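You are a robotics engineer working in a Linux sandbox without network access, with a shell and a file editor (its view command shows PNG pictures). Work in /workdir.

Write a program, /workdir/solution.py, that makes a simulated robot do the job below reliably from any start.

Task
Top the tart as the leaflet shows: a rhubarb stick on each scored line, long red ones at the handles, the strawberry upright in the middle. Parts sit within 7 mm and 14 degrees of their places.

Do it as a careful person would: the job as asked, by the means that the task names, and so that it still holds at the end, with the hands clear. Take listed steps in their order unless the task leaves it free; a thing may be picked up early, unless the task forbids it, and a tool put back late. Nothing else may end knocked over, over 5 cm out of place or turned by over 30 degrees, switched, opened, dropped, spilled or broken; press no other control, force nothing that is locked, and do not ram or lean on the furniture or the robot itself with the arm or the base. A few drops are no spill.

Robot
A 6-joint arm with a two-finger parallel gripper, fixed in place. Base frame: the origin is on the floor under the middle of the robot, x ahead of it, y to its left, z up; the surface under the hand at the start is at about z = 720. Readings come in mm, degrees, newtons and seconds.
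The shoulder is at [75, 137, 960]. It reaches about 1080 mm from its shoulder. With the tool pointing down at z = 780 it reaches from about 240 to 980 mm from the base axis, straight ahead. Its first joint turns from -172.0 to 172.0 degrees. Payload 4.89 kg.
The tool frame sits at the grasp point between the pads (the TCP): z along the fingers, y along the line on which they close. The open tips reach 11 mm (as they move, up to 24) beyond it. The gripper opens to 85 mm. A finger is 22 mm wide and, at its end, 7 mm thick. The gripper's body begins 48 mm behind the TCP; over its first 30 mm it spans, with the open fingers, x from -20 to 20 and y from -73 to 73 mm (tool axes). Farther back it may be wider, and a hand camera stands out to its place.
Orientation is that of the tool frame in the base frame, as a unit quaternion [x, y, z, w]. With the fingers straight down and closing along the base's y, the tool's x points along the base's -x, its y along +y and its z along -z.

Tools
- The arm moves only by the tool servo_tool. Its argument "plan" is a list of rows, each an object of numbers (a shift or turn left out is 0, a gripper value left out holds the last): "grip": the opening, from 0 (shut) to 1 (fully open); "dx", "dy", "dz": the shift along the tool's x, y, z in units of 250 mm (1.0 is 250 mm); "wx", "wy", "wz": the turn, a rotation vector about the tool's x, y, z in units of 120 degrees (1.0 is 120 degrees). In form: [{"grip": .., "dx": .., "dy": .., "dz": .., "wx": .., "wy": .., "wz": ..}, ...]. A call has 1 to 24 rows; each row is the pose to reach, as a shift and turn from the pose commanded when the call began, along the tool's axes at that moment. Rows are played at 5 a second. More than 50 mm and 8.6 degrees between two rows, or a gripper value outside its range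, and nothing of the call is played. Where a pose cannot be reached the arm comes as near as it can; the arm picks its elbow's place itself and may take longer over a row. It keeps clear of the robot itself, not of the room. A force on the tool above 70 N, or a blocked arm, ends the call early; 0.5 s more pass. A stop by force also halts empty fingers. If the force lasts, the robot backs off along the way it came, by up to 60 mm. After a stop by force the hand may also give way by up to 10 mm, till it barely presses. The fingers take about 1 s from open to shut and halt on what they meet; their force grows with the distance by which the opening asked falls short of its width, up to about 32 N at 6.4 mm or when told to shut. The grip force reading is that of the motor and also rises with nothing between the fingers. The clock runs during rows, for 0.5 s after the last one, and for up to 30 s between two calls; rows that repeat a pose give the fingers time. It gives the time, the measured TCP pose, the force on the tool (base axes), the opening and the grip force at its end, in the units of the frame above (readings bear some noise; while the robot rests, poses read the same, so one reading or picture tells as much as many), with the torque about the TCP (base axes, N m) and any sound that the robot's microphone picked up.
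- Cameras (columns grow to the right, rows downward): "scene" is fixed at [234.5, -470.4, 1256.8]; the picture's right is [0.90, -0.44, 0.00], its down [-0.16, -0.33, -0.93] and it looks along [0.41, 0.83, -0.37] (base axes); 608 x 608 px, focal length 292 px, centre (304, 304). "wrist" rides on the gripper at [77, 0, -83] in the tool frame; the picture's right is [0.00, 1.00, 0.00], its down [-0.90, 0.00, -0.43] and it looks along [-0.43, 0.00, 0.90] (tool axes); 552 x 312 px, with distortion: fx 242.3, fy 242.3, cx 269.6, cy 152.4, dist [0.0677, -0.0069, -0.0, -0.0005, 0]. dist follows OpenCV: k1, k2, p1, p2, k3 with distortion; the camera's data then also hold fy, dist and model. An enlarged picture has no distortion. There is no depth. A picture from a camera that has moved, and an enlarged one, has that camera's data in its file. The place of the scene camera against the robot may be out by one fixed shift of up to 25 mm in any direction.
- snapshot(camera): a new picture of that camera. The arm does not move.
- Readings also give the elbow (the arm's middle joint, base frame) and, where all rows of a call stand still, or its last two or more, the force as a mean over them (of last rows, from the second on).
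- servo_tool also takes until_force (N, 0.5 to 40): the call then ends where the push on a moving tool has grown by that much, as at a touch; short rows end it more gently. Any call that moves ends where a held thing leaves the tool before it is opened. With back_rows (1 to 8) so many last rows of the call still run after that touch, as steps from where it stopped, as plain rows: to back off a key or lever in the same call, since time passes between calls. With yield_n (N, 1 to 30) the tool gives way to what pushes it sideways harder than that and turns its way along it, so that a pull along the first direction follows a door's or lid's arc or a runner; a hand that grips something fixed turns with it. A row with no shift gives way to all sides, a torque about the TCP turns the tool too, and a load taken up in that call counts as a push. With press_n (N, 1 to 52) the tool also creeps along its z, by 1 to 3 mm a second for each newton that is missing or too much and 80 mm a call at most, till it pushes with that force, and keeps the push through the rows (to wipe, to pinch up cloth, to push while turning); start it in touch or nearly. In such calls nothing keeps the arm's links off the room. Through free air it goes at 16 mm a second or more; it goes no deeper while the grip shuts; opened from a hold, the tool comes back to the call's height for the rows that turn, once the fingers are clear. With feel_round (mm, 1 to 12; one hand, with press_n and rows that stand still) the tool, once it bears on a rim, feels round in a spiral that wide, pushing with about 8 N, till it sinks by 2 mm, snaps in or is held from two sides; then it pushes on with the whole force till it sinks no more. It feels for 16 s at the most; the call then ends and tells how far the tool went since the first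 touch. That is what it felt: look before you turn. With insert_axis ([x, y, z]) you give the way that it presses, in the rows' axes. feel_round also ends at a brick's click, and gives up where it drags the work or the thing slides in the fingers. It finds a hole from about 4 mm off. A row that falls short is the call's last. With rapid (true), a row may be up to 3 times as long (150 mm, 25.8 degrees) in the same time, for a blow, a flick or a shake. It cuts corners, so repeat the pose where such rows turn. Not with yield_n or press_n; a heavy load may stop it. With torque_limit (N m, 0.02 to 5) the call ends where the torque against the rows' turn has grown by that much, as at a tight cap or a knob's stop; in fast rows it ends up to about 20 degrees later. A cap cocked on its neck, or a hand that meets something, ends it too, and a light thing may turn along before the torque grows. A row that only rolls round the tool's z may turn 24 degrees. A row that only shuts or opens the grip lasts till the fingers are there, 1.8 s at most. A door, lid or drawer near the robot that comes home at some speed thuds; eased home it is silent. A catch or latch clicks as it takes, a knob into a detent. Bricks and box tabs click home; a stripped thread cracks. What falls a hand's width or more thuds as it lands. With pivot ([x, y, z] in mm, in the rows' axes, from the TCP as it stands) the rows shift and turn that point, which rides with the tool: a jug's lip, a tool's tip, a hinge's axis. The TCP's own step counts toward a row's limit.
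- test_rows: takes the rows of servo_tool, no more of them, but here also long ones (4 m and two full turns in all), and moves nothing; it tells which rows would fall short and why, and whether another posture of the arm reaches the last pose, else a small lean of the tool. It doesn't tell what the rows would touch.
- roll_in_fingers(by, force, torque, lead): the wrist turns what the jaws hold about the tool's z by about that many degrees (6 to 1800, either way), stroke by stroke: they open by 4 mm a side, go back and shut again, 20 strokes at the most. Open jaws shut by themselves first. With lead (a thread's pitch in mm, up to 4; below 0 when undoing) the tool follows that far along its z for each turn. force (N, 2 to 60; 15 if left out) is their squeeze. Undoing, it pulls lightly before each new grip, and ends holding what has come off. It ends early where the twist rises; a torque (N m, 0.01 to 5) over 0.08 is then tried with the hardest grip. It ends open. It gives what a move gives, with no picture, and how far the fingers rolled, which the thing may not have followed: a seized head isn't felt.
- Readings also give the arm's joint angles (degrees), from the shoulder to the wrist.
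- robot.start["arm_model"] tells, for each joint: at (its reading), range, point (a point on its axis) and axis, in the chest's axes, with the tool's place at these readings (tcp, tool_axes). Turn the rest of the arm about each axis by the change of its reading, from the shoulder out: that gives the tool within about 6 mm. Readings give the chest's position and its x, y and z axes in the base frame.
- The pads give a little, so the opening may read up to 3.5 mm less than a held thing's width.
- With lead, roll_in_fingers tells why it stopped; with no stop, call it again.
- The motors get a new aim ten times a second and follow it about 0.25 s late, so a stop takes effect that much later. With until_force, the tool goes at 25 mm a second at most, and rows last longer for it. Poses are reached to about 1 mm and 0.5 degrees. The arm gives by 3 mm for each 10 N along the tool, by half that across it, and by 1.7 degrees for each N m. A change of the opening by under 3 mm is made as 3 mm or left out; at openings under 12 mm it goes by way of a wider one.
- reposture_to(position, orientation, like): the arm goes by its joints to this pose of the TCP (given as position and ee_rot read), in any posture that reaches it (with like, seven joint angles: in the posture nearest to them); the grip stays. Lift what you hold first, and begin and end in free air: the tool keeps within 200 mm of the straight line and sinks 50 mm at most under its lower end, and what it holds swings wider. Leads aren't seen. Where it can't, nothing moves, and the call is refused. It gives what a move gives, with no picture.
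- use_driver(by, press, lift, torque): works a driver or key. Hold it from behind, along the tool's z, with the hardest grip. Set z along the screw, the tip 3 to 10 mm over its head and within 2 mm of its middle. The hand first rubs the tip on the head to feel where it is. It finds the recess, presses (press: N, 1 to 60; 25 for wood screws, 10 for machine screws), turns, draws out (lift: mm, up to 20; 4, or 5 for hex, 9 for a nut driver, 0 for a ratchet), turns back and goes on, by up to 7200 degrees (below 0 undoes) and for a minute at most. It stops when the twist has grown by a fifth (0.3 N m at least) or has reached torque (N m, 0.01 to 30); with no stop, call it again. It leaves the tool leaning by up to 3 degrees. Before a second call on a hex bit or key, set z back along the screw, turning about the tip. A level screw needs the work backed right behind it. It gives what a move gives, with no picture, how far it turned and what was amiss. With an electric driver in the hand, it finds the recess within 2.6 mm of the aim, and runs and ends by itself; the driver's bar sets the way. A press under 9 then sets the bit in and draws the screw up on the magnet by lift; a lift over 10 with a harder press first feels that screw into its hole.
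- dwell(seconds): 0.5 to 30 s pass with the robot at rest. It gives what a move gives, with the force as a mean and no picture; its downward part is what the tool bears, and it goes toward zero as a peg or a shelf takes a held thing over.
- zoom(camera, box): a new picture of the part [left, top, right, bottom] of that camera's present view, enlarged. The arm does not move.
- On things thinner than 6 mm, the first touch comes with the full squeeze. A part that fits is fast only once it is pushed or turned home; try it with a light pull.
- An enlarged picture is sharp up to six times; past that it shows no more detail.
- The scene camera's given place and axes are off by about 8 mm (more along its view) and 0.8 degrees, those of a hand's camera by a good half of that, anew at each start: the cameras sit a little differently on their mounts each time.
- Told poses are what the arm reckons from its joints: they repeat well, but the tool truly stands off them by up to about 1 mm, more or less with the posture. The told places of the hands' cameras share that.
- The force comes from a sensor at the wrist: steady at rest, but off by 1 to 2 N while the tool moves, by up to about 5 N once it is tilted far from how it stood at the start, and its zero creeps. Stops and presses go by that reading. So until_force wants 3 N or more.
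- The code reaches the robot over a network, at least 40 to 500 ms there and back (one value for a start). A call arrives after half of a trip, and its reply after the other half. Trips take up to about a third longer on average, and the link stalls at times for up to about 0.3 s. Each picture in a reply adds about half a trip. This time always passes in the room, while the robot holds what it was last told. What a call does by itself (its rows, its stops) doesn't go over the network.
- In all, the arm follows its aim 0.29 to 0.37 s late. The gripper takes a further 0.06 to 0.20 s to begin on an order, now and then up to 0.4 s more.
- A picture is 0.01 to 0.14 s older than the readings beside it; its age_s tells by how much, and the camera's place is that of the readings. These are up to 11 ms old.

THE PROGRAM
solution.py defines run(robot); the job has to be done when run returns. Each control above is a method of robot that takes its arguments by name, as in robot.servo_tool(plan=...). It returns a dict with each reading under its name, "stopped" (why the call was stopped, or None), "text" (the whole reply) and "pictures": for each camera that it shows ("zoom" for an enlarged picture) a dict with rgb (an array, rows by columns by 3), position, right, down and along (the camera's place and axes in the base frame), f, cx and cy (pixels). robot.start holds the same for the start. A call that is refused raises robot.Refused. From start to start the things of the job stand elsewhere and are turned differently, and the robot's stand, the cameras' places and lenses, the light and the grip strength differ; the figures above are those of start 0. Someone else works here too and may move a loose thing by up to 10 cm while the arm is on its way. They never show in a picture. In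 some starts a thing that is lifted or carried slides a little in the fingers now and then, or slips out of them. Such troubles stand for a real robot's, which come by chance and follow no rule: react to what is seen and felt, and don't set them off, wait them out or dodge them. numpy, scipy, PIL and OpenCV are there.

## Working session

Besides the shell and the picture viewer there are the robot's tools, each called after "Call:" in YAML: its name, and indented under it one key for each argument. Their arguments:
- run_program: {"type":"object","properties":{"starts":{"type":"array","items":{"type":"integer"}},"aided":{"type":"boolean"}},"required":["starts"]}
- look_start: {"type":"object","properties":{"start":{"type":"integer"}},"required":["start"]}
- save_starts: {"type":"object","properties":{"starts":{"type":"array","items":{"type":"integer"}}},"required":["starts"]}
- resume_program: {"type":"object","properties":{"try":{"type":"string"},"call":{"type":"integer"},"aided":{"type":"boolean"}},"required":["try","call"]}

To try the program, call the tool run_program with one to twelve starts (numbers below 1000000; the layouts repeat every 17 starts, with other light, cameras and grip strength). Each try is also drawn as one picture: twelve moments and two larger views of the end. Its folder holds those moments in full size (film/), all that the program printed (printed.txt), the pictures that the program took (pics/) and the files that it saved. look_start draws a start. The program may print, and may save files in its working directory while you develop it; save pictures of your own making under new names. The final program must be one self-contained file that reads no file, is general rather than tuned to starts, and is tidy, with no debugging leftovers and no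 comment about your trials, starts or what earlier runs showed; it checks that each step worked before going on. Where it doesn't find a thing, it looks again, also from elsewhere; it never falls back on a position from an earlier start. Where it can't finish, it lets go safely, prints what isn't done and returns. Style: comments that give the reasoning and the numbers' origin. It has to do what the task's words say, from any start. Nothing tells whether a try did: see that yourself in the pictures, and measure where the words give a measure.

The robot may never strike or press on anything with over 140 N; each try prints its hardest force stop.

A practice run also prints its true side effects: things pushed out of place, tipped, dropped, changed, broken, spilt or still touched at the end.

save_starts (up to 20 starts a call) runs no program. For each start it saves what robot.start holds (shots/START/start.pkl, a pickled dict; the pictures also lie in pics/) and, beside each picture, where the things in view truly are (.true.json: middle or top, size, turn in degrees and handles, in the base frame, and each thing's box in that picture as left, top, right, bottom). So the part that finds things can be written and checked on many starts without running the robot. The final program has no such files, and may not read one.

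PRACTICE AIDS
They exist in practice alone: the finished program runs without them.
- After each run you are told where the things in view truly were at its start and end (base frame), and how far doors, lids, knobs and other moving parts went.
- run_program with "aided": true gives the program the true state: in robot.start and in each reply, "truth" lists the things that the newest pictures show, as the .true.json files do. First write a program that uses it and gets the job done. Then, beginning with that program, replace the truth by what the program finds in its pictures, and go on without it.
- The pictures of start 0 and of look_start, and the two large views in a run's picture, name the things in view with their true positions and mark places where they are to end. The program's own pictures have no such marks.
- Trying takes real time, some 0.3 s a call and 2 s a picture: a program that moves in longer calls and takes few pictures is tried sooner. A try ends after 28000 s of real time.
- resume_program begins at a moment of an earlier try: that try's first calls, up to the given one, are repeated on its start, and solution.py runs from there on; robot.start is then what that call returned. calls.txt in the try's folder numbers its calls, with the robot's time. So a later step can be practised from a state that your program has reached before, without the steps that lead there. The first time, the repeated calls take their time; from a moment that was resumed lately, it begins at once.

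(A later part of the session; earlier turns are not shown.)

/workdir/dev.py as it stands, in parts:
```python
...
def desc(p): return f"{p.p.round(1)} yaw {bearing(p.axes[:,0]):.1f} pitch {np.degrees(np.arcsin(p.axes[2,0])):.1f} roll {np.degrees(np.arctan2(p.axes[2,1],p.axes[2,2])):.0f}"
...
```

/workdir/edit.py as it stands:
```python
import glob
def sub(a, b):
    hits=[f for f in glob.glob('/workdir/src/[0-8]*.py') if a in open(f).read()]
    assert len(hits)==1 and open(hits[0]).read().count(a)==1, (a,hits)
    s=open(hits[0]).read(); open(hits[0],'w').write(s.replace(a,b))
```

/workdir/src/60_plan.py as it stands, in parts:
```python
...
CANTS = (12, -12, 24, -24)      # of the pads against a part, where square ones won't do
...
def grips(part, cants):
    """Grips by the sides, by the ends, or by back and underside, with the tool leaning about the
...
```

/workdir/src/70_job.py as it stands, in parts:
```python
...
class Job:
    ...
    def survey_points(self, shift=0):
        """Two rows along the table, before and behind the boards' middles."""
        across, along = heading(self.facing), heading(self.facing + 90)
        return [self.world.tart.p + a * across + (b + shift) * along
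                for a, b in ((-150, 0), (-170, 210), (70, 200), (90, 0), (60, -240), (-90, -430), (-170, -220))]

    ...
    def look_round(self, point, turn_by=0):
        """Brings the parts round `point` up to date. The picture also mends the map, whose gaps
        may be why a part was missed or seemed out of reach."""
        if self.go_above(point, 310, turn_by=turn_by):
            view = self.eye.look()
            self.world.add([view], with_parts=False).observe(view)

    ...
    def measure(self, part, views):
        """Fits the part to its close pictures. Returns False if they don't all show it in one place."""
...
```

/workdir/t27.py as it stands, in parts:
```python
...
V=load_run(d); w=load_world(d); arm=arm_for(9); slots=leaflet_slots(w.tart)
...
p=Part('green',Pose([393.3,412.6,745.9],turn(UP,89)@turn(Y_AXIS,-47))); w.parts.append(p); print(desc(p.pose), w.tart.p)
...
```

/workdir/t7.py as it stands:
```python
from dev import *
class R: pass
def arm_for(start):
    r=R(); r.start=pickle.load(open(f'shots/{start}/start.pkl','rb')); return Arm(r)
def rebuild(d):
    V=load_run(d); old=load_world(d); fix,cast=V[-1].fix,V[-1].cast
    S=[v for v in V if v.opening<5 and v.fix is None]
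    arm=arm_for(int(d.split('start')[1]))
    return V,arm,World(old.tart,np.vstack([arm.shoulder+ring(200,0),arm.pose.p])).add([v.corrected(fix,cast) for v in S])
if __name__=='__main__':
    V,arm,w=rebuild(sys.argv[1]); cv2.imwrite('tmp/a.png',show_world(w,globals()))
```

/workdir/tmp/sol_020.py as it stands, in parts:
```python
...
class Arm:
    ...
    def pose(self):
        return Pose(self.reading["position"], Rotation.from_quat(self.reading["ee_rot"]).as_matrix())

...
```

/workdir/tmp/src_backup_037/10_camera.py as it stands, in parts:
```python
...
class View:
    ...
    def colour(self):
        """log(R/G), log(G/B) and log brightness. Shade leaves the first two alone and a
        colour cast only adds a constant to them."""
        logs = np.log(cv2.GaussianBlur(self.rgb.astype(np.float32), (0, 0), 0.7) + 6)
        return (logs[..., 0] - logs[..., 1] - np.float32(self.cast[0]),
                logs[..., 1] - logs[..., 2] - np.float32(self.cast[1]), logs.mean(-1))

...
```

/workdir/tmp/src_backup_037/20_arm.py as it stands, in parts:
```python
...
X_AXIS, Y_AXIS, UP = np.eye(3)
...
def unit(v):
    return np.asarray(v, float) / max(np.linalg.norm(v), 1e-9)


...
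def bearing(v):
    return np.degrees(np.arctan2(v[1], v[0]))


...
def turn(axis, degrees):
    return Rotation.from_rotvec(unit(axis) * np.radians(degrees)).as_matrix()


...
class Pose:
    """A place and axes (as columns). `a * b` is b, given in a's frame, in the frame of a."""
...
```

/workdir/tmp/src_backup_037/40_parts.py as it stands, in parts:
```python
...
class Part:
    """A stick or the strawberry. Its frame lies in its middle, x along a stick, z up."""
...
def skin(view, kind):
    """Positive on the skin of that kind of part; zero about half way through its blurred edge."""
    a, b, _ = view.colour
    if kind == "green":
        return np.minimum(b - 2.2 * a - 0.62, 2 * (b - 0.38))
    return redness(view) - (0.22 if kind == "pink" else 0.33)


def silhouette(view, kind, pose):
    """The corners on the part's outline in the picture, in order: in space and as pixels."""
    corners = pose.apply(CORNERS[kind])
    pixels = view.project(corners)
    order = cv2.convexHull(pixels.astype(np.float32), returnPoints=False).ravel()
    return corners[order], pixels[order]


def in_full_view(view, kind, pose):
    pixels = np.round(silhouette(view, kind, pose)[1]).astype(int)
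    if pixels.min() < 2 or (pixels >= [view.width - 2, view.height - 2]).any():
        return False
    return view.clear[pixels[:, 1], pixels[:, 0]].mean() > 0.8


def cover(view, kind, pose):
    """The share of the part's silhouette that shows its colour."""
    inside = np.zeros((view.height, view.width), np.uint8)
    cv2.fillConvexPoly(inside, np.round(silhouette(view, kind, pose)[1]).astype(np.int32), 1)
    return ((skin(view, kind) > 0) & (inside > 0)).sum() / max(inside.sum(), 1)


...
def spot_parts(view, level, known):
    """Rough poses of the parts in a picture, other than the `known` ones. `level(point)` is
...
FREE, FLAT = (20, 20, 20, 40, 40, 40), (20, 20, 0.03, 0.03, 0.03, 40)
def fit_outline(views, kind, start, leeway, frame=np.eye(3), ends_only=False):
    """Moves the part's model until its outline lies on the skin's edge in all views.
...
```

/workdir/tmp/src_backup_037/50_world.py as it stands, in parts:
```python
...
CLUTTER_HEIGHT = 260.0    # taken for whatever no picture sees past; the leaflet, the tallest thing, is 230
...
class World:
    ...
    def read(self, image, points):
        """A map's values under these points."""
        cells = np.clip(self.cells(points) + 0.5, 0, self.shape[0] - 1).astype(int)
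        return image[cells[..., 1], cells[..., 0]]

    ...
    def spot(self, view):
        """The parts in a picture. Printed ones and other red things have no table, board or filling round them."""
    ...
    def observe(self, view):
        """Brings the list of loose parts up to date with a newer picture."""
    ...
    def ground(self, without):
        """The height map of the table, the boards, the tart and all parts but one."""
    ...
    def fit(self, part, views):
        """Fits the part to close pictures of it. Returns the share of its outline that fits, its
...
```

View /workdir/tmp/a.png

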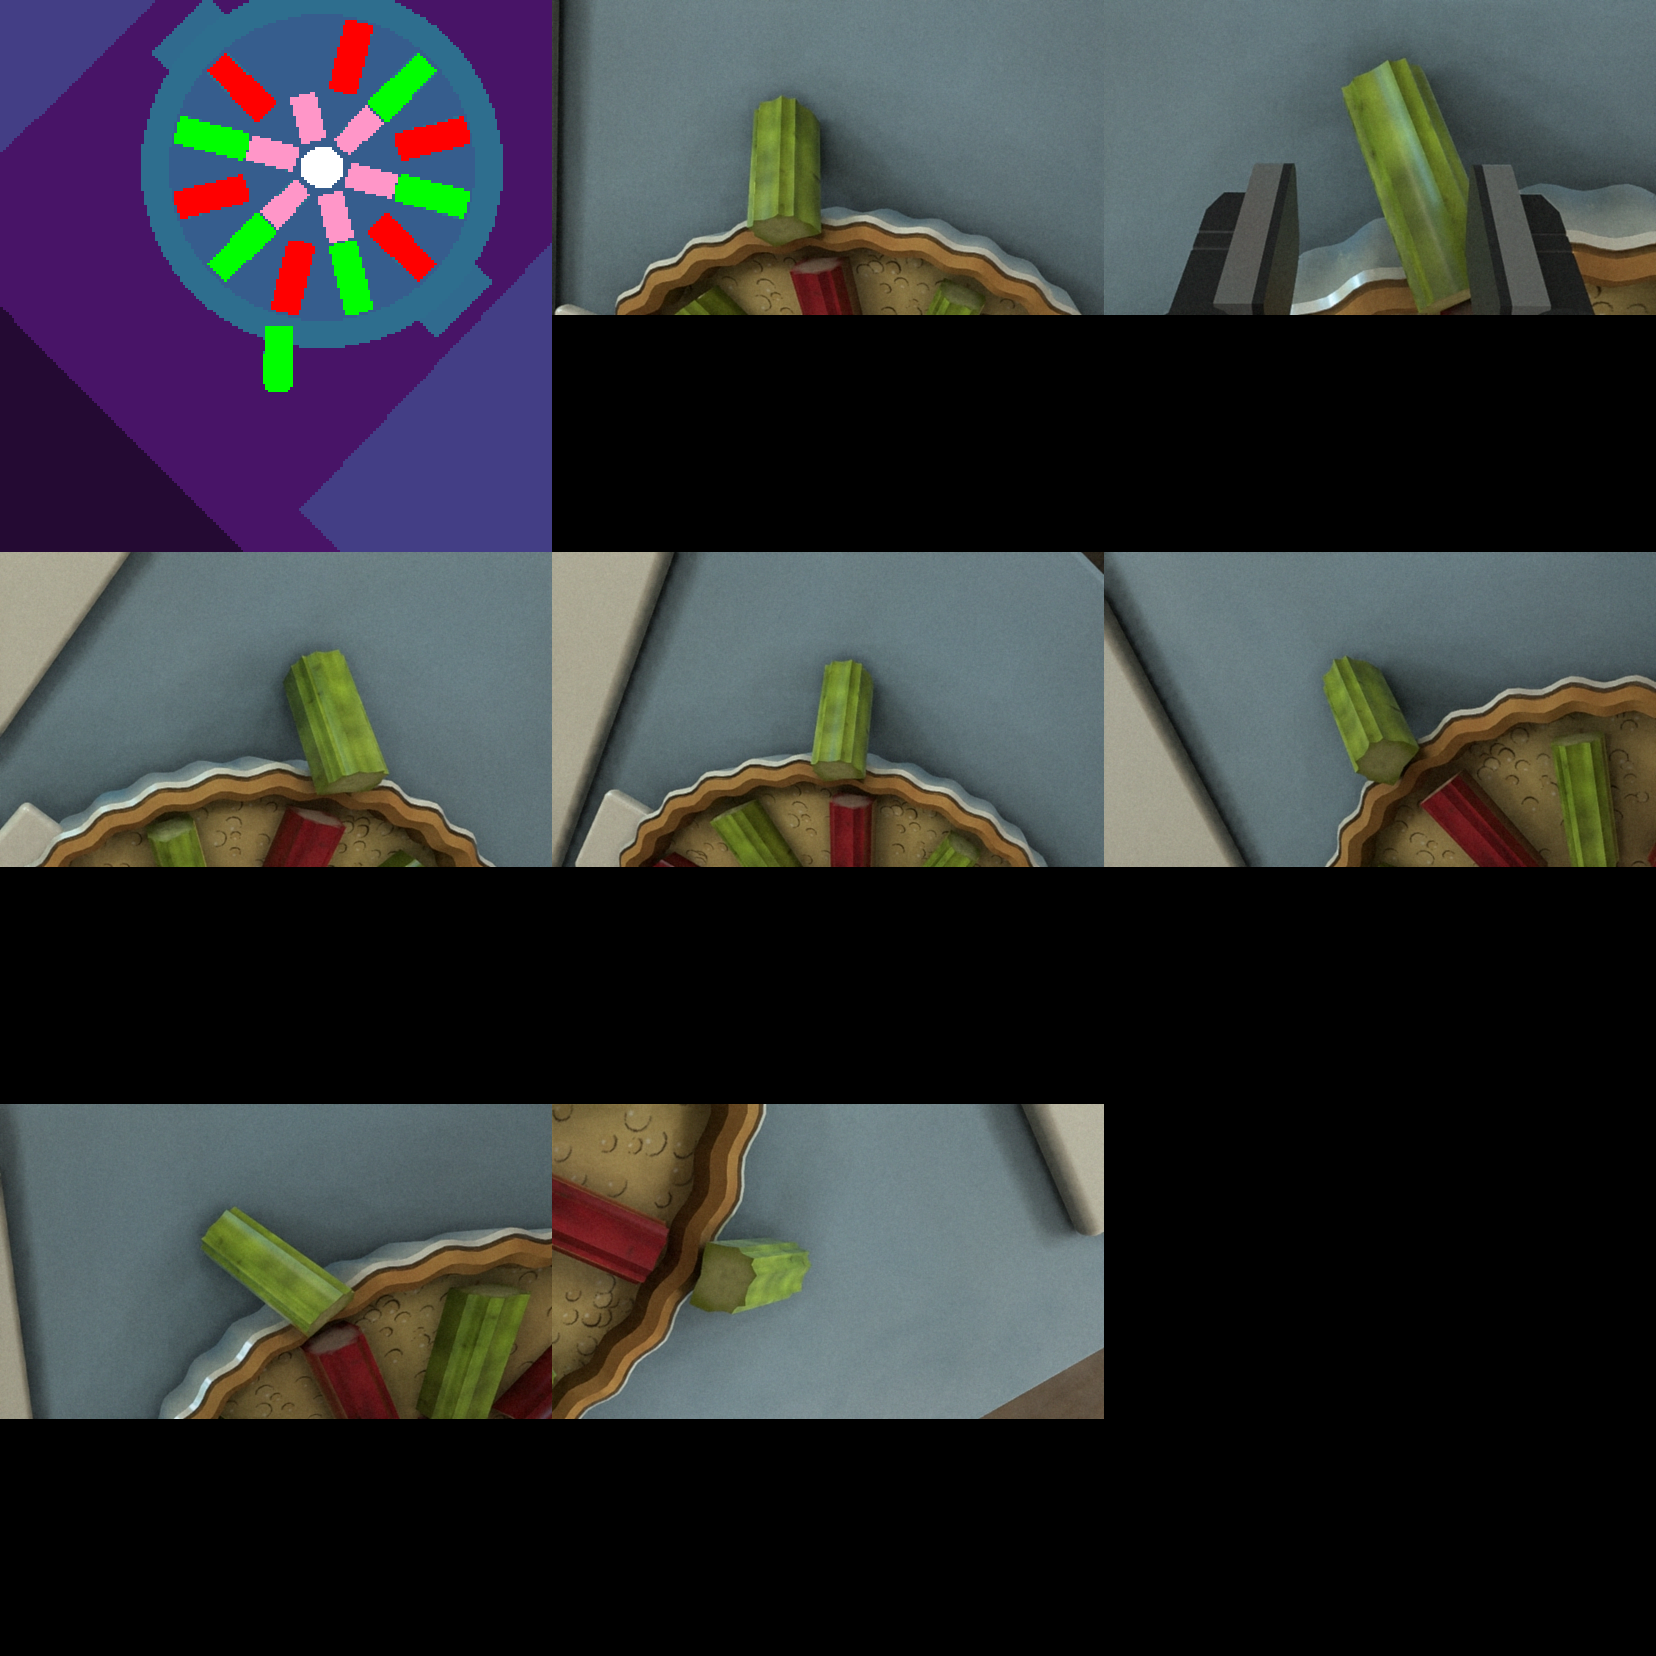

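```bash
cd /workdir; cat > t28.py <<'E'
from t27 import *
w.parts.remove(p)
def L(): return [(q.kind,q.pose.p.round(),round(bearing(q.pose.axes[:,0])),round(float(q.quality),2)) for q in w.parts if not q.placed]
for k in (94,98,99,100,102,106,107,108,110,114,115,116,123,127,128,133,137,138,139,143):
    v=V[k]; s=w.spot(v); w.observe(v); print(k,os.path.basename(v.file),'spotted',[(q.pose.p.round(),round(float(q.quality),2)) for q in s],'->',L())
E
python3 t28.py
```

```text
[393.3 412.6 745.9] yaw 89.0 pitch 47.0 roll 0 [424.96 551.5  742.73]
94 358_wrist.png spotted [] -> []
98 363_wrist.png spotted [] -> []
99 366_wrist.png spotted [(array([399., 414., 729.]), 0.65)] -> [('green', array([399., 414., 729.]), 72, 0.65)]
100 368_zoom.png spotted [(array([403., 415., 729.]), 0.7)] -> [('green', array([403., 415., 729.]), 60, 0.7)]
102 372_wrist.png spotted [] -> [('green', array([403., 415., 729.]), 60, 0.7)]
106 377_wrist.png spotted [] -> []
107 379_wrist.png spotted [(array([403., 413., 729.]), 0.59)] -> [('green', array([403., 413., 729.]), 60, 0.59)]
108 381_zoom.png spotted [(array([402., 413., 729.]), 0.68)] -> [('green', array([402., 413., 729.]), 60, 0.68)]
110 386_wrist.png spotted [] -> [('green', array([402., 413., 729.]), 60, 0.68)]
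114 391_wrist.png spotted [] -> []
115 393_wrist.png spotted [(array([396., 414., 729.]), 0.68)] -> [('green', array([396., 414., 729.]), 84, 0.68)]
116 395_zoom.png spotted [(array([383., 416., 729.]), 0.77), (array([403., 410., 763.]), 0.75)] -> [('green', array([383., 416., 729.]), 120, 0.77), ('green', array([403., 410., 763.]), 108, 0.75)]
123 410_wrist.png spotted [] -> [('green', array([383., 416., 729.]), 120, 0.77), ('green', array([403., 410., 763.]), 108, 0.75)]
127 416_wrist.png spotted [] -> [('green', array([403., 410., 763.]), 108, 0.75)]
128 418_zoom.png spotted [(array([396., 403., 763.]), 0.75)] -> [('green', array([396., 403., 763.]), 96, 0.75)]
133 434_wrist.png spotted [] -> [('green', array([396., 403., 763.]), 96, 0.75)]
137 439_wrist.png spotted [] -> [('green', array([396., 403., 763.]), 96, 0.75)]
138 441_zoom.png spotted [] -> []
139 443_wrist.png spotted [(array([394., 414., 729.]), 0.7)] -> [('green', array([394., 414., 729.]), 84, 0.7)]
143 448_zoom.png spotted [] -> [('green', array([394., 414., 729.]), 84, 0.7)]
```

```bash
cd /workdir; rm -rf tmp/src_041; cp -r src tmp/src_041; cat > tmp/e4.py <<'E'
import sys; sys.path.insert(0,'/workdir')
from edit import sub
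# doubles
sub('''def cover(view, kind, pose):
    """The share of the part's silhouette that shows its colour."""
    inside = np.zeros((view.height, view.width), np.uint8)
    cv2.fillConvexPoly(inside, np.round(silhouette(view, kind, pose)[1]).astype(np.int32), 1)
    return ((skin(view, kind) > 0) & (inside > 0)).sum() / max(inside.sum(), 1)
''','''def cover(view, kind, pose, besides=None):
    """The share of the part's silhouette that shows its colour, other than that of the part `besides`."""
    def pixels(kind, pose):
        blank = np.zeros((view.height, view.width), np.uint8)
        return cv2.fillConvexPoly(blank, np.round(silhouette(view, kind, pose)[1]).astype(np.int32), 1) > 0

    inside, coloured = pixels(kind, pose), skin(view, kind) > 0
    if besides:
        coloured &= ~pixels(besides.kind, besides.pose)
    return (coloured & inside).sum() / max(inside.sum(), 1)
''')
sub('''    def free_spots(self, without):''','''    def drop_doubles(self, part, views):
        """A stick that leans may have been listed twice, at two heights. Once it is measured, this
        forgets the loose parts of which its pictures show nothing else."""
        for other in [other for other in self.parts if other is not part and not other.placed]:
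            covers = [cover(view, other.kind, other.pose, part) for view in views
                      if in_full_view(view, other.kind, other.pose)]
            if covers and max(covers) < 0.2:
                self.parts.remove(other)

    def free_spots(self, without):''')
sub('''            part.pose, part.certainty = pose, certainty
''','''            part.pose, part.certainty = pose, certainty
            self.world.drop_doubles(part, views)
''')
# leaning starts
sub('''                nearest = max(fits, key=merit)[2]
                fits += [(-0.02, *fit_outline(views, kind, Pose(nearest.p, nearest.axes @ turn(Y_AXIS, pitch)), FREE))
                           for pitch in (0, -30, 30)]
''','''                # These all look much the same in the first picture: nearer or farther, and tilted towards it.
                nearest = max(fits, key=merit)[2]
                sight = unit(views[0].position - nearest.p)
                for nearer, tilt in product((0, -14, 14), (0, -25, 25, -50, 50)):
                    tilted = turn(np.cross(sight, nearest.axes[:, 0]), tilt) @ nearest.axes
                    fits.append((-0.02, *fit_outline(views, kind, Pose(nearest.p + nearer * sight, tilted), FREE)))
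''')
# second side view if the first one didn't fit
sub('''        for _ in range(3 if self.measure(part, views) else 0):
''','''        fitted = self.measure(part, views)
        for _ in range(3 if fitted else 0):
''')
sub('''            if len(views) < 4 and (not plan or len(views) > 1 and part.certainty < 5):
''','''            if len(views) < 4 and (not plan or (part.certainty < 5 if len(views) > 1 else not fitted)):
''')
sub('''            # Odds of e^5 are 150 to 1. A part that seems impossible to take is looked at again, too.
''','''            # One more picture from the side, if the part seems impossible to take or its pose is in
            # doubt. Odds of e^5 are 150 to 1.
''')
# searches
sub('''            self.vain_searches[kind] += 1
            for point in self.survey_points(shift):
                self.look_round(point, turn_by)
                if any(part.kind == kind and not part.placed and not part.failures for part in self.world.parts):
                    return
''','''            for point in self.survey_points(shift):
                self.look_round(point, turn_by)
                if any(part.kind == kind and not part.placed and not part.failures for part in self.world.parts):
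                    return
            self.vain_searches[kind] += 1
''')
sub('''        ways = ((0, 0), (70, 45), (-70, -45))
        if self.vain_searches[kind] < len(ways):
''','''        if self.vain_searches[kind] < len(SEARCHES):
''')
sub('''ways[self.vain_searches[kind]]''','''SEARCHES[self.vain_searches[kind]]''')
sub('''class Stuck(Exception):''','''SEARCHES = ((0, 0), (70, 45), (-70, -45))       # shift along the table and turn of the camera


class Stuck(Exception):''')
sub('''            loose = {part.kind for part in self.world.parts if not part.placed}
            again = [slot for slot in self.slots if not slot.part and (slot.kind in loose or slot.tries < 10)]
''','''            to_be_had = {part.kind for part in self.world.parts if not part.placed}
            to_be_had |= {kind for kind, count in self.vain_searches.items() if count < len(SEARCHES)}
            again = [slot for slot in self.slots if not slot.part and slot.kind in to_be_had]
''')
# clutter points only
sub('''        best = (np.inf, None)
        for grip in grips(self.part, (0, *CANTS)):''','''        best, ground = (np.inf, None), self.world.ground(self.part) + 1
        for grip in grips(self.part, (0, *CANTS)):''')
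sub('''                # Below 50 mm it is the ground or a part, and above the tallest clutter a wall.
                if (cost < best[0] and len(inside) and inside[:, 2].min() > self.world.table_z + 50
                        and depths.max() < CLUTTER_HEIGHT):
''','''                if (cost < best[0] and 0 < depths.max() < CLUTTER_HEIGHT            # deeper is a wall
                        and (self.world.read(ground, inside) < inside[:, 2]).all()):
''')
E
python3 tmp/e4.py; cat > t29.py <<'E'
from t27 import *
import time
w.parts.remove(p)
for ks in ((100,101),(108,109),(116,120),(128,129),(128,129,130),(128,129,130,131),(100,108),(100,138),(138,121),(138,122)):
    S=[q for q in spot_parts(V[ks[0]],w.level,w.parts) if q.kind=='green'] or [Part('green',Pose([396,403,762.8],turn(UP,96)))]
    for q in S:
        w.parts.append(q); t=time.time(); s,pose,c=w.fit(q,[V[k] for k in ks]); print(ks,q.pose.p.round(),round(s,2),desc(pose),round(c,1),round(time.time()-t,1),[round(cover(V[k],'green',pose),2) for k in ks]); w.parts.remove(q)
for q in w.spot(V[116]): print(q.pose.p,[ (in_full_view(V[k],'green',q.pose),round(cover(V[k],'green',q.pose,p),2)) for k in (116,120,121,122)])
E
python3 t29.py
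```

```text
[393.3 412.6 745.9] yaw 89.0 pitch 47.0 roll 0 [424.96 551.5  742.73]
(100, 101) [403. 415. 729.] 0.78 [393.2 412.5 745.5] yaw 89.3 pitch 47.4 roll -3 7.3 1.3 [np.float64(0.87), np.float64(0.78)]
(108, 109) [402. 413. 729.] 0.74 [393.7 412.6 744.9] yaw 88.7 pitch 47.0 roll -0 7.4 1.3 [np.float64(0.85), np.float64(0.8)]
(116, 120) [383. 416. 729.] 0.87 [393.3 412.8 745.9] yaw 89.2 pitch 47.1 roll -0 14.7 1.3 [np.float64(0.89), np.float64(0.86)]
(116, 120) [403. 410. 763.] 0.87 [393.3 412.8 745.9] yaw 89.2 pitch 47.1 roll -0 14.7 1.3 [np.float64(0.89), np.float64(0.86)]
(128, 129) [396. 403. 763.] 0.87 [393.6 412.7 744.8] yaw 89.4 pitch 47.0 roll -0 7.2 1.4 [np.float64(0.91), np.float64(0.79)]
(128, 129, 130) [396. 403. 763.] 0.85 [393.6 412.6 745.1] yaw 89.2 pitch 47.2 roll 0 16.8 1.7 [np.float64(0.91), np.float64(0.79), np.float64(0.73)]
(128, 129, 130, 131) [396. 403. 763.] 0.85 [393.6 412.6 745.1] yaw 89.1 pitch 47.2 roll 0 17.1 1.9 [np.float64(0.91), np.float64(0.79), np.float64(0.73), np.float64(0.87)]
(100, 108) [403. 415. 729.] 0.88 [393.6 412.7 745.2] yaw 88.7 pitch 47.0 roll 0 3.5 1.0 [np.float64(0.86), np.float64(0.85)]
(100, 138) [403. 415. 729.] 0.7 [393.4 412.7 745.3] yaw 89.2 pitch 47.2 roll -0 3.0 0.9 [np.float64(0.87), np.float64(0.59)]
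(138, 121) [396. 403. 763.] 0.66 [393.5 413.  746.2] yaw 88.8 pitch 47.2 roll -0 2.5 0.8 [np.float64(0.58), np.float64(0.8)]
(138, 122) [396. 403. 763.] 0.75 [392.9 412.8 744.5] yaw 89.4 pitch 46.9 roll -0 3.5 1.2 [np.float64(0.59), np.float64(0.92)]
[383.23 415.54 728.76] [(np.True_, np.float64(0.0)), (np.True_, np.float64(0.0)), (np.True_, np.float64(0.0)), (np.True_, np.float64(0.01))]
[402.65 409.85 762.76] [(np.True_, np.float64(0.0)), (np.True_, np.float64(0.0)), (np.True_, np.float64(0.0)), (np.True_, np.float64(0.0))]
```

```bash
cd /workdir && ls -la && wc -l src/*.py && cat build.sh final.py && cat src/00_head.py src/10_camera.py src/20_arm.py
```

```text
total 348
drwxr-xr-x   9 agent agent   4096 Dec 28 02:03 .
drwxr-xr-x  22 root  root    4096 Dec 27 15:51 ..
drwxr-xr-x   2 agent agent   4096 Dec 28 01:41 __pycache__
-rwxr-xr-x   1 agent agent    308 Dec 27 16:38 build.sh
-rw-r--r--   1 agent agent   2288 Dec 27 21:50 dev.py
-rw-r--r--   1 agent agent    247 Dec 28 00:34 edit.py
-rw-r--r--   1 agent agent    263 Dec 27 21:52 ends.py
-rwxr-xr-x   1 agent agent    273 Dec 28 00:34 ev.sh
-rw-r--r--   1 agent agent   2896 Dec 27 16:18 ex1.py
-rw-r--r--   1 agent agent   1519 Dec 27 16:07 explore_base.py
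-rw-r--r--   1 agent agent    330 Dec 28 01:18 extra.py
-rw-r--r--   1 agent agent    318 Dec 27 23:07 final.py
-rw-r--r--   1 agent agent    846 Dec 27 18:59 mkdata.py
-rw-r--r--   1 agent agent    582 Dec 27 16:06 mont.py
drwxr-xr-x   2 agent agent   4096 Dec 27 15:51 pics
drwxr-xr-x 143 agent agent   4096 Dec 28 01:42 runs
-rw-r--r--   1 agent agent    739 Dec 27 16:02 sheet.py
drwxr-xr-x  36 agent agent   4096 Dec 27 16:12 shots
-rw-r--r--   1 agent agent    611 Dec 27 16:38 show.py
-rw-r--r--   1 agent agent 105835 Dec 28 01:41 solution.py
drwxr-xr-x   2 agent agent   4096 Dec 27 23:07 src
drwxr-xr-x   3 agent agent   4096 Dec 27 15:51 start0
-rw-r--r--   1 agent agent    237 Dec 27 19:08 t1.py
-rw-r--r--   1 agent agent   1307 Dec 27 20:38 t10.py
-rw-r--r--   1 agent agent    686 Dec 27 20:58 t11.py
-rw-r--r--   1 agent agent   1379 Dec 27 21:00 t12.py
-rw-r--r--   1 agent agent    938 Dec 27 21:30 t13.py
-rw-r--r--   1 agent agent    710 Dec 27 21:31 t14.py
-rw-r--r--   1 agent agent    717 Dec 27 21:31 t15.py
-rw-r--r--   1 agent agent    312 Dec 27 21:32 t16.py
-rw-r--r--   1 agent agent    630 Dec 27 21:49 t17.py
-rw-r--r--   1 agent agent    944 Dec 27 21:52 t18.py
-rw-r--r--   1 agent agent   1355 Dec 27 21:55 t19.py
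-rw-r--r--   1 agent agent   1022 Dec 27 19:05 t2.py
-rw-r--r--   1 agent agent    349 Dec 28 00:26 t20.py
-rw-r--r--   1 agent agent    580 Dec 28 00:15 t21.py
-rw-r--r--   1 agent agent    796 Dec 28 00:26 t22.py
-rw-r--r--   1 agent agent    842 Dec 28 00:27 t23.py
-rw-r--r--   1 agent agent   1900 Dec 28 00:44 t24.py
-rw-r--r--   1 agent agent    483 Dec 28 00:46 t25.py
-rw-r--r--   1 agent agent    641 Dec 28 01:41 t26.py
-rw-r--r--   1 agent agent   1224 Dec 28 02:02 t27.py
-rw-r--r--   1 agent agent    411 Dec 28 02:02 t28.py
-rw-r--r--   1 agent agent    692 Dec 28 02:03 t29.py
-rw-r--r--   1 agent agent   2153 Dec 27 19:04 t3.py
-rw-r--r--   1 agent agent   1206 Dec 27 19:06 t4.py
-rw-r--r--   1 agent agent   1109 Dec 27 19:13 t5.py
-rw-r--r--   1 agent agent   1266 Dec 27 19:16 t6.py
-rw-r--r--   1 agent agent    547 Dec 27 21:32 t7.py
-rw-r--r--   1 agent agent    889 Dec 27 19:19 t8.py
-rw-r--r--   1 agent agent    998 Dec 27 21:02 t9.py
-rw-r--r--   1 agent agent    839 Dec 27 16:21 t_cal.py
-rw-r--r--   1 agent agent   1657 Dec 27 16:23 t_col.py
-rw-r--r--   1 agent agent   1658 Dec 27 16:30 t_fit.py
-rw-r--r--   1 agent agent    801 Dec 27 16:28 t_hand.py
-rw-r--r--   1 agent agent   1712 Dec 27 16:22 t_rad.py
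-rw-r--r--   1 agent agent   1307 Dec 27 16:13 t_scene.py
-rw-r--r--   1 agent agent   1203 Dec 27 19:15 t_world.py
-rw-r--r--   1 agent agent   1278 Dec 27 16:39 t_world0.py
-rw-r--r--   1 agent agent    984 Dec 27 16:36 t_wrist.py
drwxr-xr-x   4 agent agent   4096 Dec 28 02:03 tmp
-rw-r--r--   1 agent agent    852 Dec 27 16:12 xs.py
    23 src/00_head.py
    91 src/10_camera.py
   188 src/20_arm.py
    51 src/25_hand.py
    44 src/27_eye.py
   190 src/30_tart.py
   312 src/40_parts.py
   278 src/50_world.py
   208 src/60_plan.py
   574 src/70_job.py
    52 src/90_dev.py
    13 src/91_test.py
  2024 total
#!/bin/bash
# dev build: all modules plus the logging wrapper
cd /workdir; python3 - "$@" <<'P'
import glob,sys
fs=sorted(glob.glob('src/[0-8]*.py'))+sys.argv[1:]
open('solution.py','w').write('\n\n'.join(open(f).read().strip('\n')+'\n' for f in fs))
P
python3 -m py_compile solution.py && wc -l solution.py
"""final build: the modules without any logging"""
import glob, re, ast
text = '\n\n'.join(open(f).read().strip('\n') + '\n' for f in sorted(glob.glob('src/[0-8]*.py')))
text = ''.join(l for l in text.splitlines(True) if not re.match(r'\s*(log|_keep_world)\(', l))
ast.parse(text)
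open('solution.py', 'w').write(text)
"""Tops a tart with eighteen rhubarb sticks and a strawberry, as its leaflet shows.

The hand camera does the measuring. It first maps the table, calibrates itself on the pattern
of the filling, and reads the tart's frame from the scored lines and the handles. Then, slot by
slot, a part is measured from two sides or more, gripped in a way that keeps the hand clear,
turned ribs up by way of a free spot if need be, lowered till it touches, and checked in a
picture. Whatever slips, is moved or lands badly is looked for and taken again.

Lengths are in mm, angles in degrees and forces in newtons. The sizes of the parts, the dish
and the hand were measured in pictures; all places come from the pictures of the present run.
"""

from contextlib import suppress
from functools import cached_property, lru_cache
from itertools import combinations, groupby, product

import cv2
import numpy as np
from scipy import ndimage
from scipy.optimize import least_squares, minimize
from scipy.signal import find_peaks
from scipy.spatial.transform import Rotation

# --------------------------------------------------------------------------- pictures

class View:
    """A picture with its camera.

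    `fingers` are the convex pieces of the hand that stand in the picture. `fix` is the
    camera's mounting error, a shift (mm) and a rotation vector in its own axes, and `cast`
    its colour cast; both are measured once the tart has been found."""

    def __init__(self, picture, fingers=(), fix=None, cast=(0, 0)):
        self.picture, self.fingers, self.fix, self.cast = picture, fingers, fix, cast
        self.rgb = np.ascontiguousarray(picture["rgb"])
        self.height, self.width = self.rgb.shape[:2]
        self.f = np.array([picture["f"], picture.get("fy", picture["f"])], float)
        self.centre = np.array([picture["cx"], picture["cy"]], float)
        self.dist = picture.get("dist")
        told = np.column_stack([picture["right"], picture["down"], picture["along"]])
        self.axes = Rotation.from_matrix(told).as_matrix()
        self.position = np.array(picture["position"], float)
        if fix is not None:
            self.position = self.position + self.axes @ fix[:3]
            self.axes = self.axes @ Rotation.from_rotvec(fix[3:]).as_matrix()

    def corrected(self, fix, cast=(0, 0)):
        return View(self.picture, self.fingers, fix, cast)

    @cached_property
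    def colour(self):
        """log(R/G), log(G/B) and log brightness. Shade leaves the first two alone and a
        colour cast only adds a constant to them."""
        logs = np.log(cv2.GaussianBlur(self.rgb.astype(np.float32), (0, 0), 0.7) + 6)
        return (logs[..., 0] - logs[..., 1] - np.float32(self.cast[0]),
                logs[..., 1] - logs[..., 2] - np.float32(self.cast[1]), logs.mean(-1))

    @cached_property
    def clear(self):
        """The pixels that the fingers don't hide. They are some 100 mm from the lens, and
        may seem 8 mm off their place until the mounting error is known."""
        hidden = np.zeros((self.height, self.width), np.uint8)
        margin = int((8 if self.fix is None else 1.2) * self.f[0] / 100) + 1
        for corners in self.fingers:
            hull = cv2.convexHull(np.round(self.project(corners)).astype(np.int32))
            cv2.fillConvexPoly(hidden, hull, 1)
            cv2.polylines(hidden, [hull], True, 1, 2 * margin)
        return hidden == 0

    def _lens(self, xy):
        k1, k2, p1, p2, k3 = self.dist
        x, y = xy[..., 0], xy[..., 1]
        r2 = np.minimum(x * x + y * y, 4.0)   # the polynomial folds back far outside the picture
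        radial = 1 + r2 * (k1 + r2 * (k2 + r2 * k3))
        return np.stack([x * radial + 2 * p1 * x * y + p2 * (r2 + 2 * x * x),
                         y * radial + p1 * (r2 + 2 * y * y) + 2 * p2 * x * y], -1)

    def project(self, points):
        """Array coordinates (column, row) of points; far off the picture if behind it."""
        local = (np.asarray(points, float) - self.position) @ self.axes
        xy = local[..., :2] / np.maximum(local[..., 2:], 1e-3)
        if self.dist is not None:
            xy = self._lens(xy)
        return xy * self.f + self.centre - 0.5

    def rays(self, pixels):
        seen = (np.asarray(pixels, float) + 0.5 - self.centre) / self.f
        xy = seen
        if self.dist is not None:
            for _ in range(8):
                xy = xy + seen - self._lens(xy)
        return np.concatenate([xy, np.ones_like(xy[..., :1])], -1) @ self.axes.T

    def on_plane(self, pixels, z):
        """Where the pixels' rays meet the level plane at height z."""
        rays = self.rays(pixels)
        return self.position + rays * ((z - self.position[2]) / np.minimum(rays[..., 2:], -1e-3))

    def sample(self, image, points):
        """`image` (same size as the picture) read at a 2-d array of points; 0 outside."""
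        uv = np.clip(self.project(points), -9, 9999).astype(np.float32)
        return cv2.remap(np.asarray(image, np.float32), uv[..., 0], uv[..., 1], cv2.INTER_LINEAR)


def level_grid(centre, half, cell, z):
    """Points of a square level grid; rows run along y, columns along x."""
    steps = np.arange(-half, half + cell / 2, cell)
    x, y = np.meshgrid(centre[0] + steps, centre[1] + steps)
    return np.stack([x, y, np.full_like(x, z)], -1)


def disc(radius):
    steps = np.arange(-int(radius), int(radius) + 1)
    return (np.hypot(*np.meshgrid(steps, steps)) <= radius + 0.25).astype(np.uint8)
# --------------------------------------------------------------------------- the arm

X_AXIS, Y_AXIS, UP = np.eye(3)
TOOL_DOWN = np.diag([-1.0, 1.0, -1.0])      # fingers down, camera looking towards +x
FULL_OPENING = 85.0


def unit(v):
    return np.asarray(v, float) / max(np.linalg.norm(v), 1e-9)


def heading(degrees):
    return np.array([np.cos(np.radians(degrees)), np.sin(np.radians(degrees)), 0.0])


def bearing(v):
    return np.degrees(np.arctan2(v[1], v[0]))


def wrap(degrees, period=360.0):
    return (degrees + period / 2) % period - period / 2


def turn(axis, degrees):
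    return Rotation.from_rotvec(unit(axis) * np.radians(degrees)).as_matrix()


def angle_between(a, b):
    return np.degrees(np.arccos(np.clip(unit(a) @ unit(b), -1, 1)))


def angle_of(rotation):
    return np.degrees(np.arccos(np.clip((np.trace(rotation) - 1) / 2, -1, 1)))


def tool_axes(yaw, pitch=0.0):
    """The camera looks towards `yaw`; a positive pitch makes it look more steeply down."""
    return turn(UP, yaw) @ TOOL_DOWN @ turn([0, 1, 0], pitch)


class Pose:
    """A place and axes (as columns). `a * b` is b, given in a's frame, in the frame of a."""

    def __init__(self, p, axes):
        self.p, self.axes = np.array(p, float), np.array(axes, float)

    def __mul__(self, other):
        return Pose(self.apply(other.p), self.axes @ other.axes)

    def inverse(self):
        return Pose(-self.p @ self.axes, self.axes.T)

    def apply(self, points):
        return np.asarray(points, float) @ self.axes.T + self.p

    def shifted(self, by):
        return Pose(self.p + by, self.axes)

    def at_height(self, z):
        return Pose([self.p[0], self.p[1], z], self.axes)


def tip_reach(opening):
    """How far the fingertips stand beyond the TCP: 11 mm open, 24 mm shut, on the arc
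    of the 57 mm finger links."""
    return np.sqrt(57.15 ** 2 - (opening / 2 - 5.4) ** 2) - 32.8


class Arm:
    """Moves the tool between poses of the base frame and knows what it can reach."""

    def __init__(self, robot):
        self.robot = robot
        self._note(robot.start)
        self.aim = self.pose
        self.blocked = False            # whether a link met something in the last move
        self.bumps = []                 # where the forearm's end was whenever one did
        # Link lengths, from the joints' points: base, shoulder, (unused), elbow, three of the wrist.
        model = robot.start["arm_model"]
        point, axis = np.array(model["point"]), np.array(model["axis"])
        self.shoulder = point[0] + robot.start["chest position"]
        flat = point - np.outer((point - point[0]) @ axis[1], axis[1])
        self.span = np.linalg.norm(flat[3] - flat[1]) + np.linalg.norm(flat[4] - flat[3])
        self.side_step = (point[5] - point[0]) @ axis[1]
        self.wrist_link = abs((point[6] - point[5]) @ axis[5])
        self.hand_length = abs((np.array(model["tcp"]) - point[5]) @ axis[6])

    def _note(self, reading):
        self.reading, self.opening = reading, reading["opening"]
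        self.pose = Pose(reading["position"], Rotation.from_quat(reading["ee_rot"]).as_matrix())

    def azimuth(self, p):
        return bearing(np.asarray(p)[:2] - self.shoulder[:2])

    def wrist(self, pose):
        """For a tool pose: the centres of the wrist's three housings, and whether the
        arm gets there in its present posture with some room at every joint."""
        outer = pose.p - self.hand_length * pose.axes[:, 2]
        radius = max(np.linalg.norm((outer - self.shoulder)[:2]), self.side_step + 1)
        left = heading(self.azimuth(outer) - np.degrees(np.arcsin(self.side_step / radius)) + 90)
        back = np.cross(left, pose.axes[:, 2])
        middle = outer + self.wrist_link * unit(back)
        inner = middle - self.side_step * left
        roll = np.degrees(np.arctan2(back @ pose.axes[:, 1], back @ pose.axes[:, 0]))
        stretch = np.linalg.norm(inner - self.shoulder)
        # A stretched elbow and a wrist with its outer axes in line are singular.
        fine = 330 < stretch < self.span - 15 and abs(roll) < 166 and np.linalg.norm(back) > 0.4
        fine = fine and all(np.linalg.norm(inner - bump) > 22 for bump in self.bumps)
        return np.array([outer, middle, inner]), fine

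    def swing_and_roll(self, pose):
        down = pose.axes[:, 2]
        swing = unit(np.cross(-UP, down)) * np.radians(angle_between(-UP, down))
        level = Rotation.from_rotvec(-swing).as_matrix() @ pose.axes
        azimuth = self.azimuth(pose.p)
        # The last joint's dead zone lies half a turn from the arm's own plane, which
        # runs about 12 degrees to the right of the tool.
        return swing, azimuth - 12 + wrap(bearing(-level[:, 0]) - azimuth + 12)

    def line(self, start, end, step=40.0, step_angle=7.5):
        """Poses along the straight way, easing in and out. The tool rolls the way round
        that keeps the last joint within its range."""
        (swing0, yaw0), (swing1, yaw1) = self.swing_and_roll(start), self.swing_and_roll(end)
        angle = np.hypot(yaw1 - yaw0, np.degrees(np.linalg.norm(swing1 - swing0))) * 1.1
        steps = max(np.linalg.norm(end.p - start.p) / step, angle / step_angle)
        if steps < 0.005:
            return [end]
        speeds = np.array([0.5] + [1.0] * int(np.ceil(max(steps - 0.8, 0))) + [0.3])
        return [Pose(start.p + t * (end.p - start.p),
                     Rotation.from_rotvec(swing0 + t * (swing1 - swing0)).as_matrix()
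                     @ tool_axes(yaw0 + t * (yaw1 - yaw0)))
                for t in np.cumsum(speeds) / speeds.sum()]

    def through(self, poses, **steps):
        path = []
        for pose in poses:
            path += self.line(path[-1] if path else self.aim, pose, **steps)
        return path

    def _gap(self, pose):
        """How far the tool is from a pose; a degree counts as 2 mm."""
        error = pose.inverse() * self.pose
        return max(np.linalg.norm(error.p), 2 * angle_of(error.axes))

    def _call(self, poses, opening=None, **options):
        rows = []
        for pose in poses:
            step = self.aim.inverse() * pose
            values = np.r_[step.p / 250, Rotation.from_matrix(step.axes).as_rotvec(degrees=True) / 120]
            rows.append(dict(zip(("dx", "dy", "dz", "wx", "wy", "wz"), map(float, values))))
            if opening is not None:
                rows[-1]["grip"] = float(np.clip(opening / FULL_OPENING, 0, 1))
        self._note(self.robot.servo_tool(plan=rows, **options))
        miss = np.inf if self.reading["stopped"] else self._gap(poses[-1])
        self.aim = self.pose if miss > 2.5 else poses[-1]      # the robot, too, goes on from where it got to
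        return miss <= 6

    def play(self, path, opening=None, **options):
        """Plays a path, 24 rows a call. Returns False if it was stopped or fell short."""
        path, self.blocked = [self.aim, *path], False
        for first in range(1, len(path), 24):
            if not self._call(path[first:first + 24], opening, **options):
                self.blocked = "blocked" in (self.reading["stopped"] or "")
                if self.blocked:        # a link has met something, and would go on leaning on it
                    self.bumps.append(self.wrist(self.pose)[0][2])
                    gaps = [self._gap(pose) for pose in path[:first + 24]]
                    behind = path[:1] + [pose for pose, gap in zip(path[:np.argmin(gaps)], gaps) if gap > 25]
                    self._call(self.line(self.aim, behind[-1], step=15))
                return False
        return True

    def rest_at(self, pose):
        """Notes where the tool has come to rest in free air. Rows are steps, so counting the next
        ones from there takes out the millimetre or two by which it misses its aim."""
        self.pose, self.aim = pose, Pose(pose.p, self.aim.axes)

    def move(self, *poses, opening=None, **steps):
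        return self.play(self.through(poses, **steps), opening)

    def feel(self, stops, force):
        """Goes through (pose, mm a row) stops till it meets that force. Returns True if it did."""
        path = []
        for pose, step in stops:
            path += self.line(path[-1] if path else self.aim, pose, step=step, step_angle=4)
        return not self.play(path, until_force=force)

    def set_opening(self, opening):
        self.play([self.aim] * 2, opening)
```

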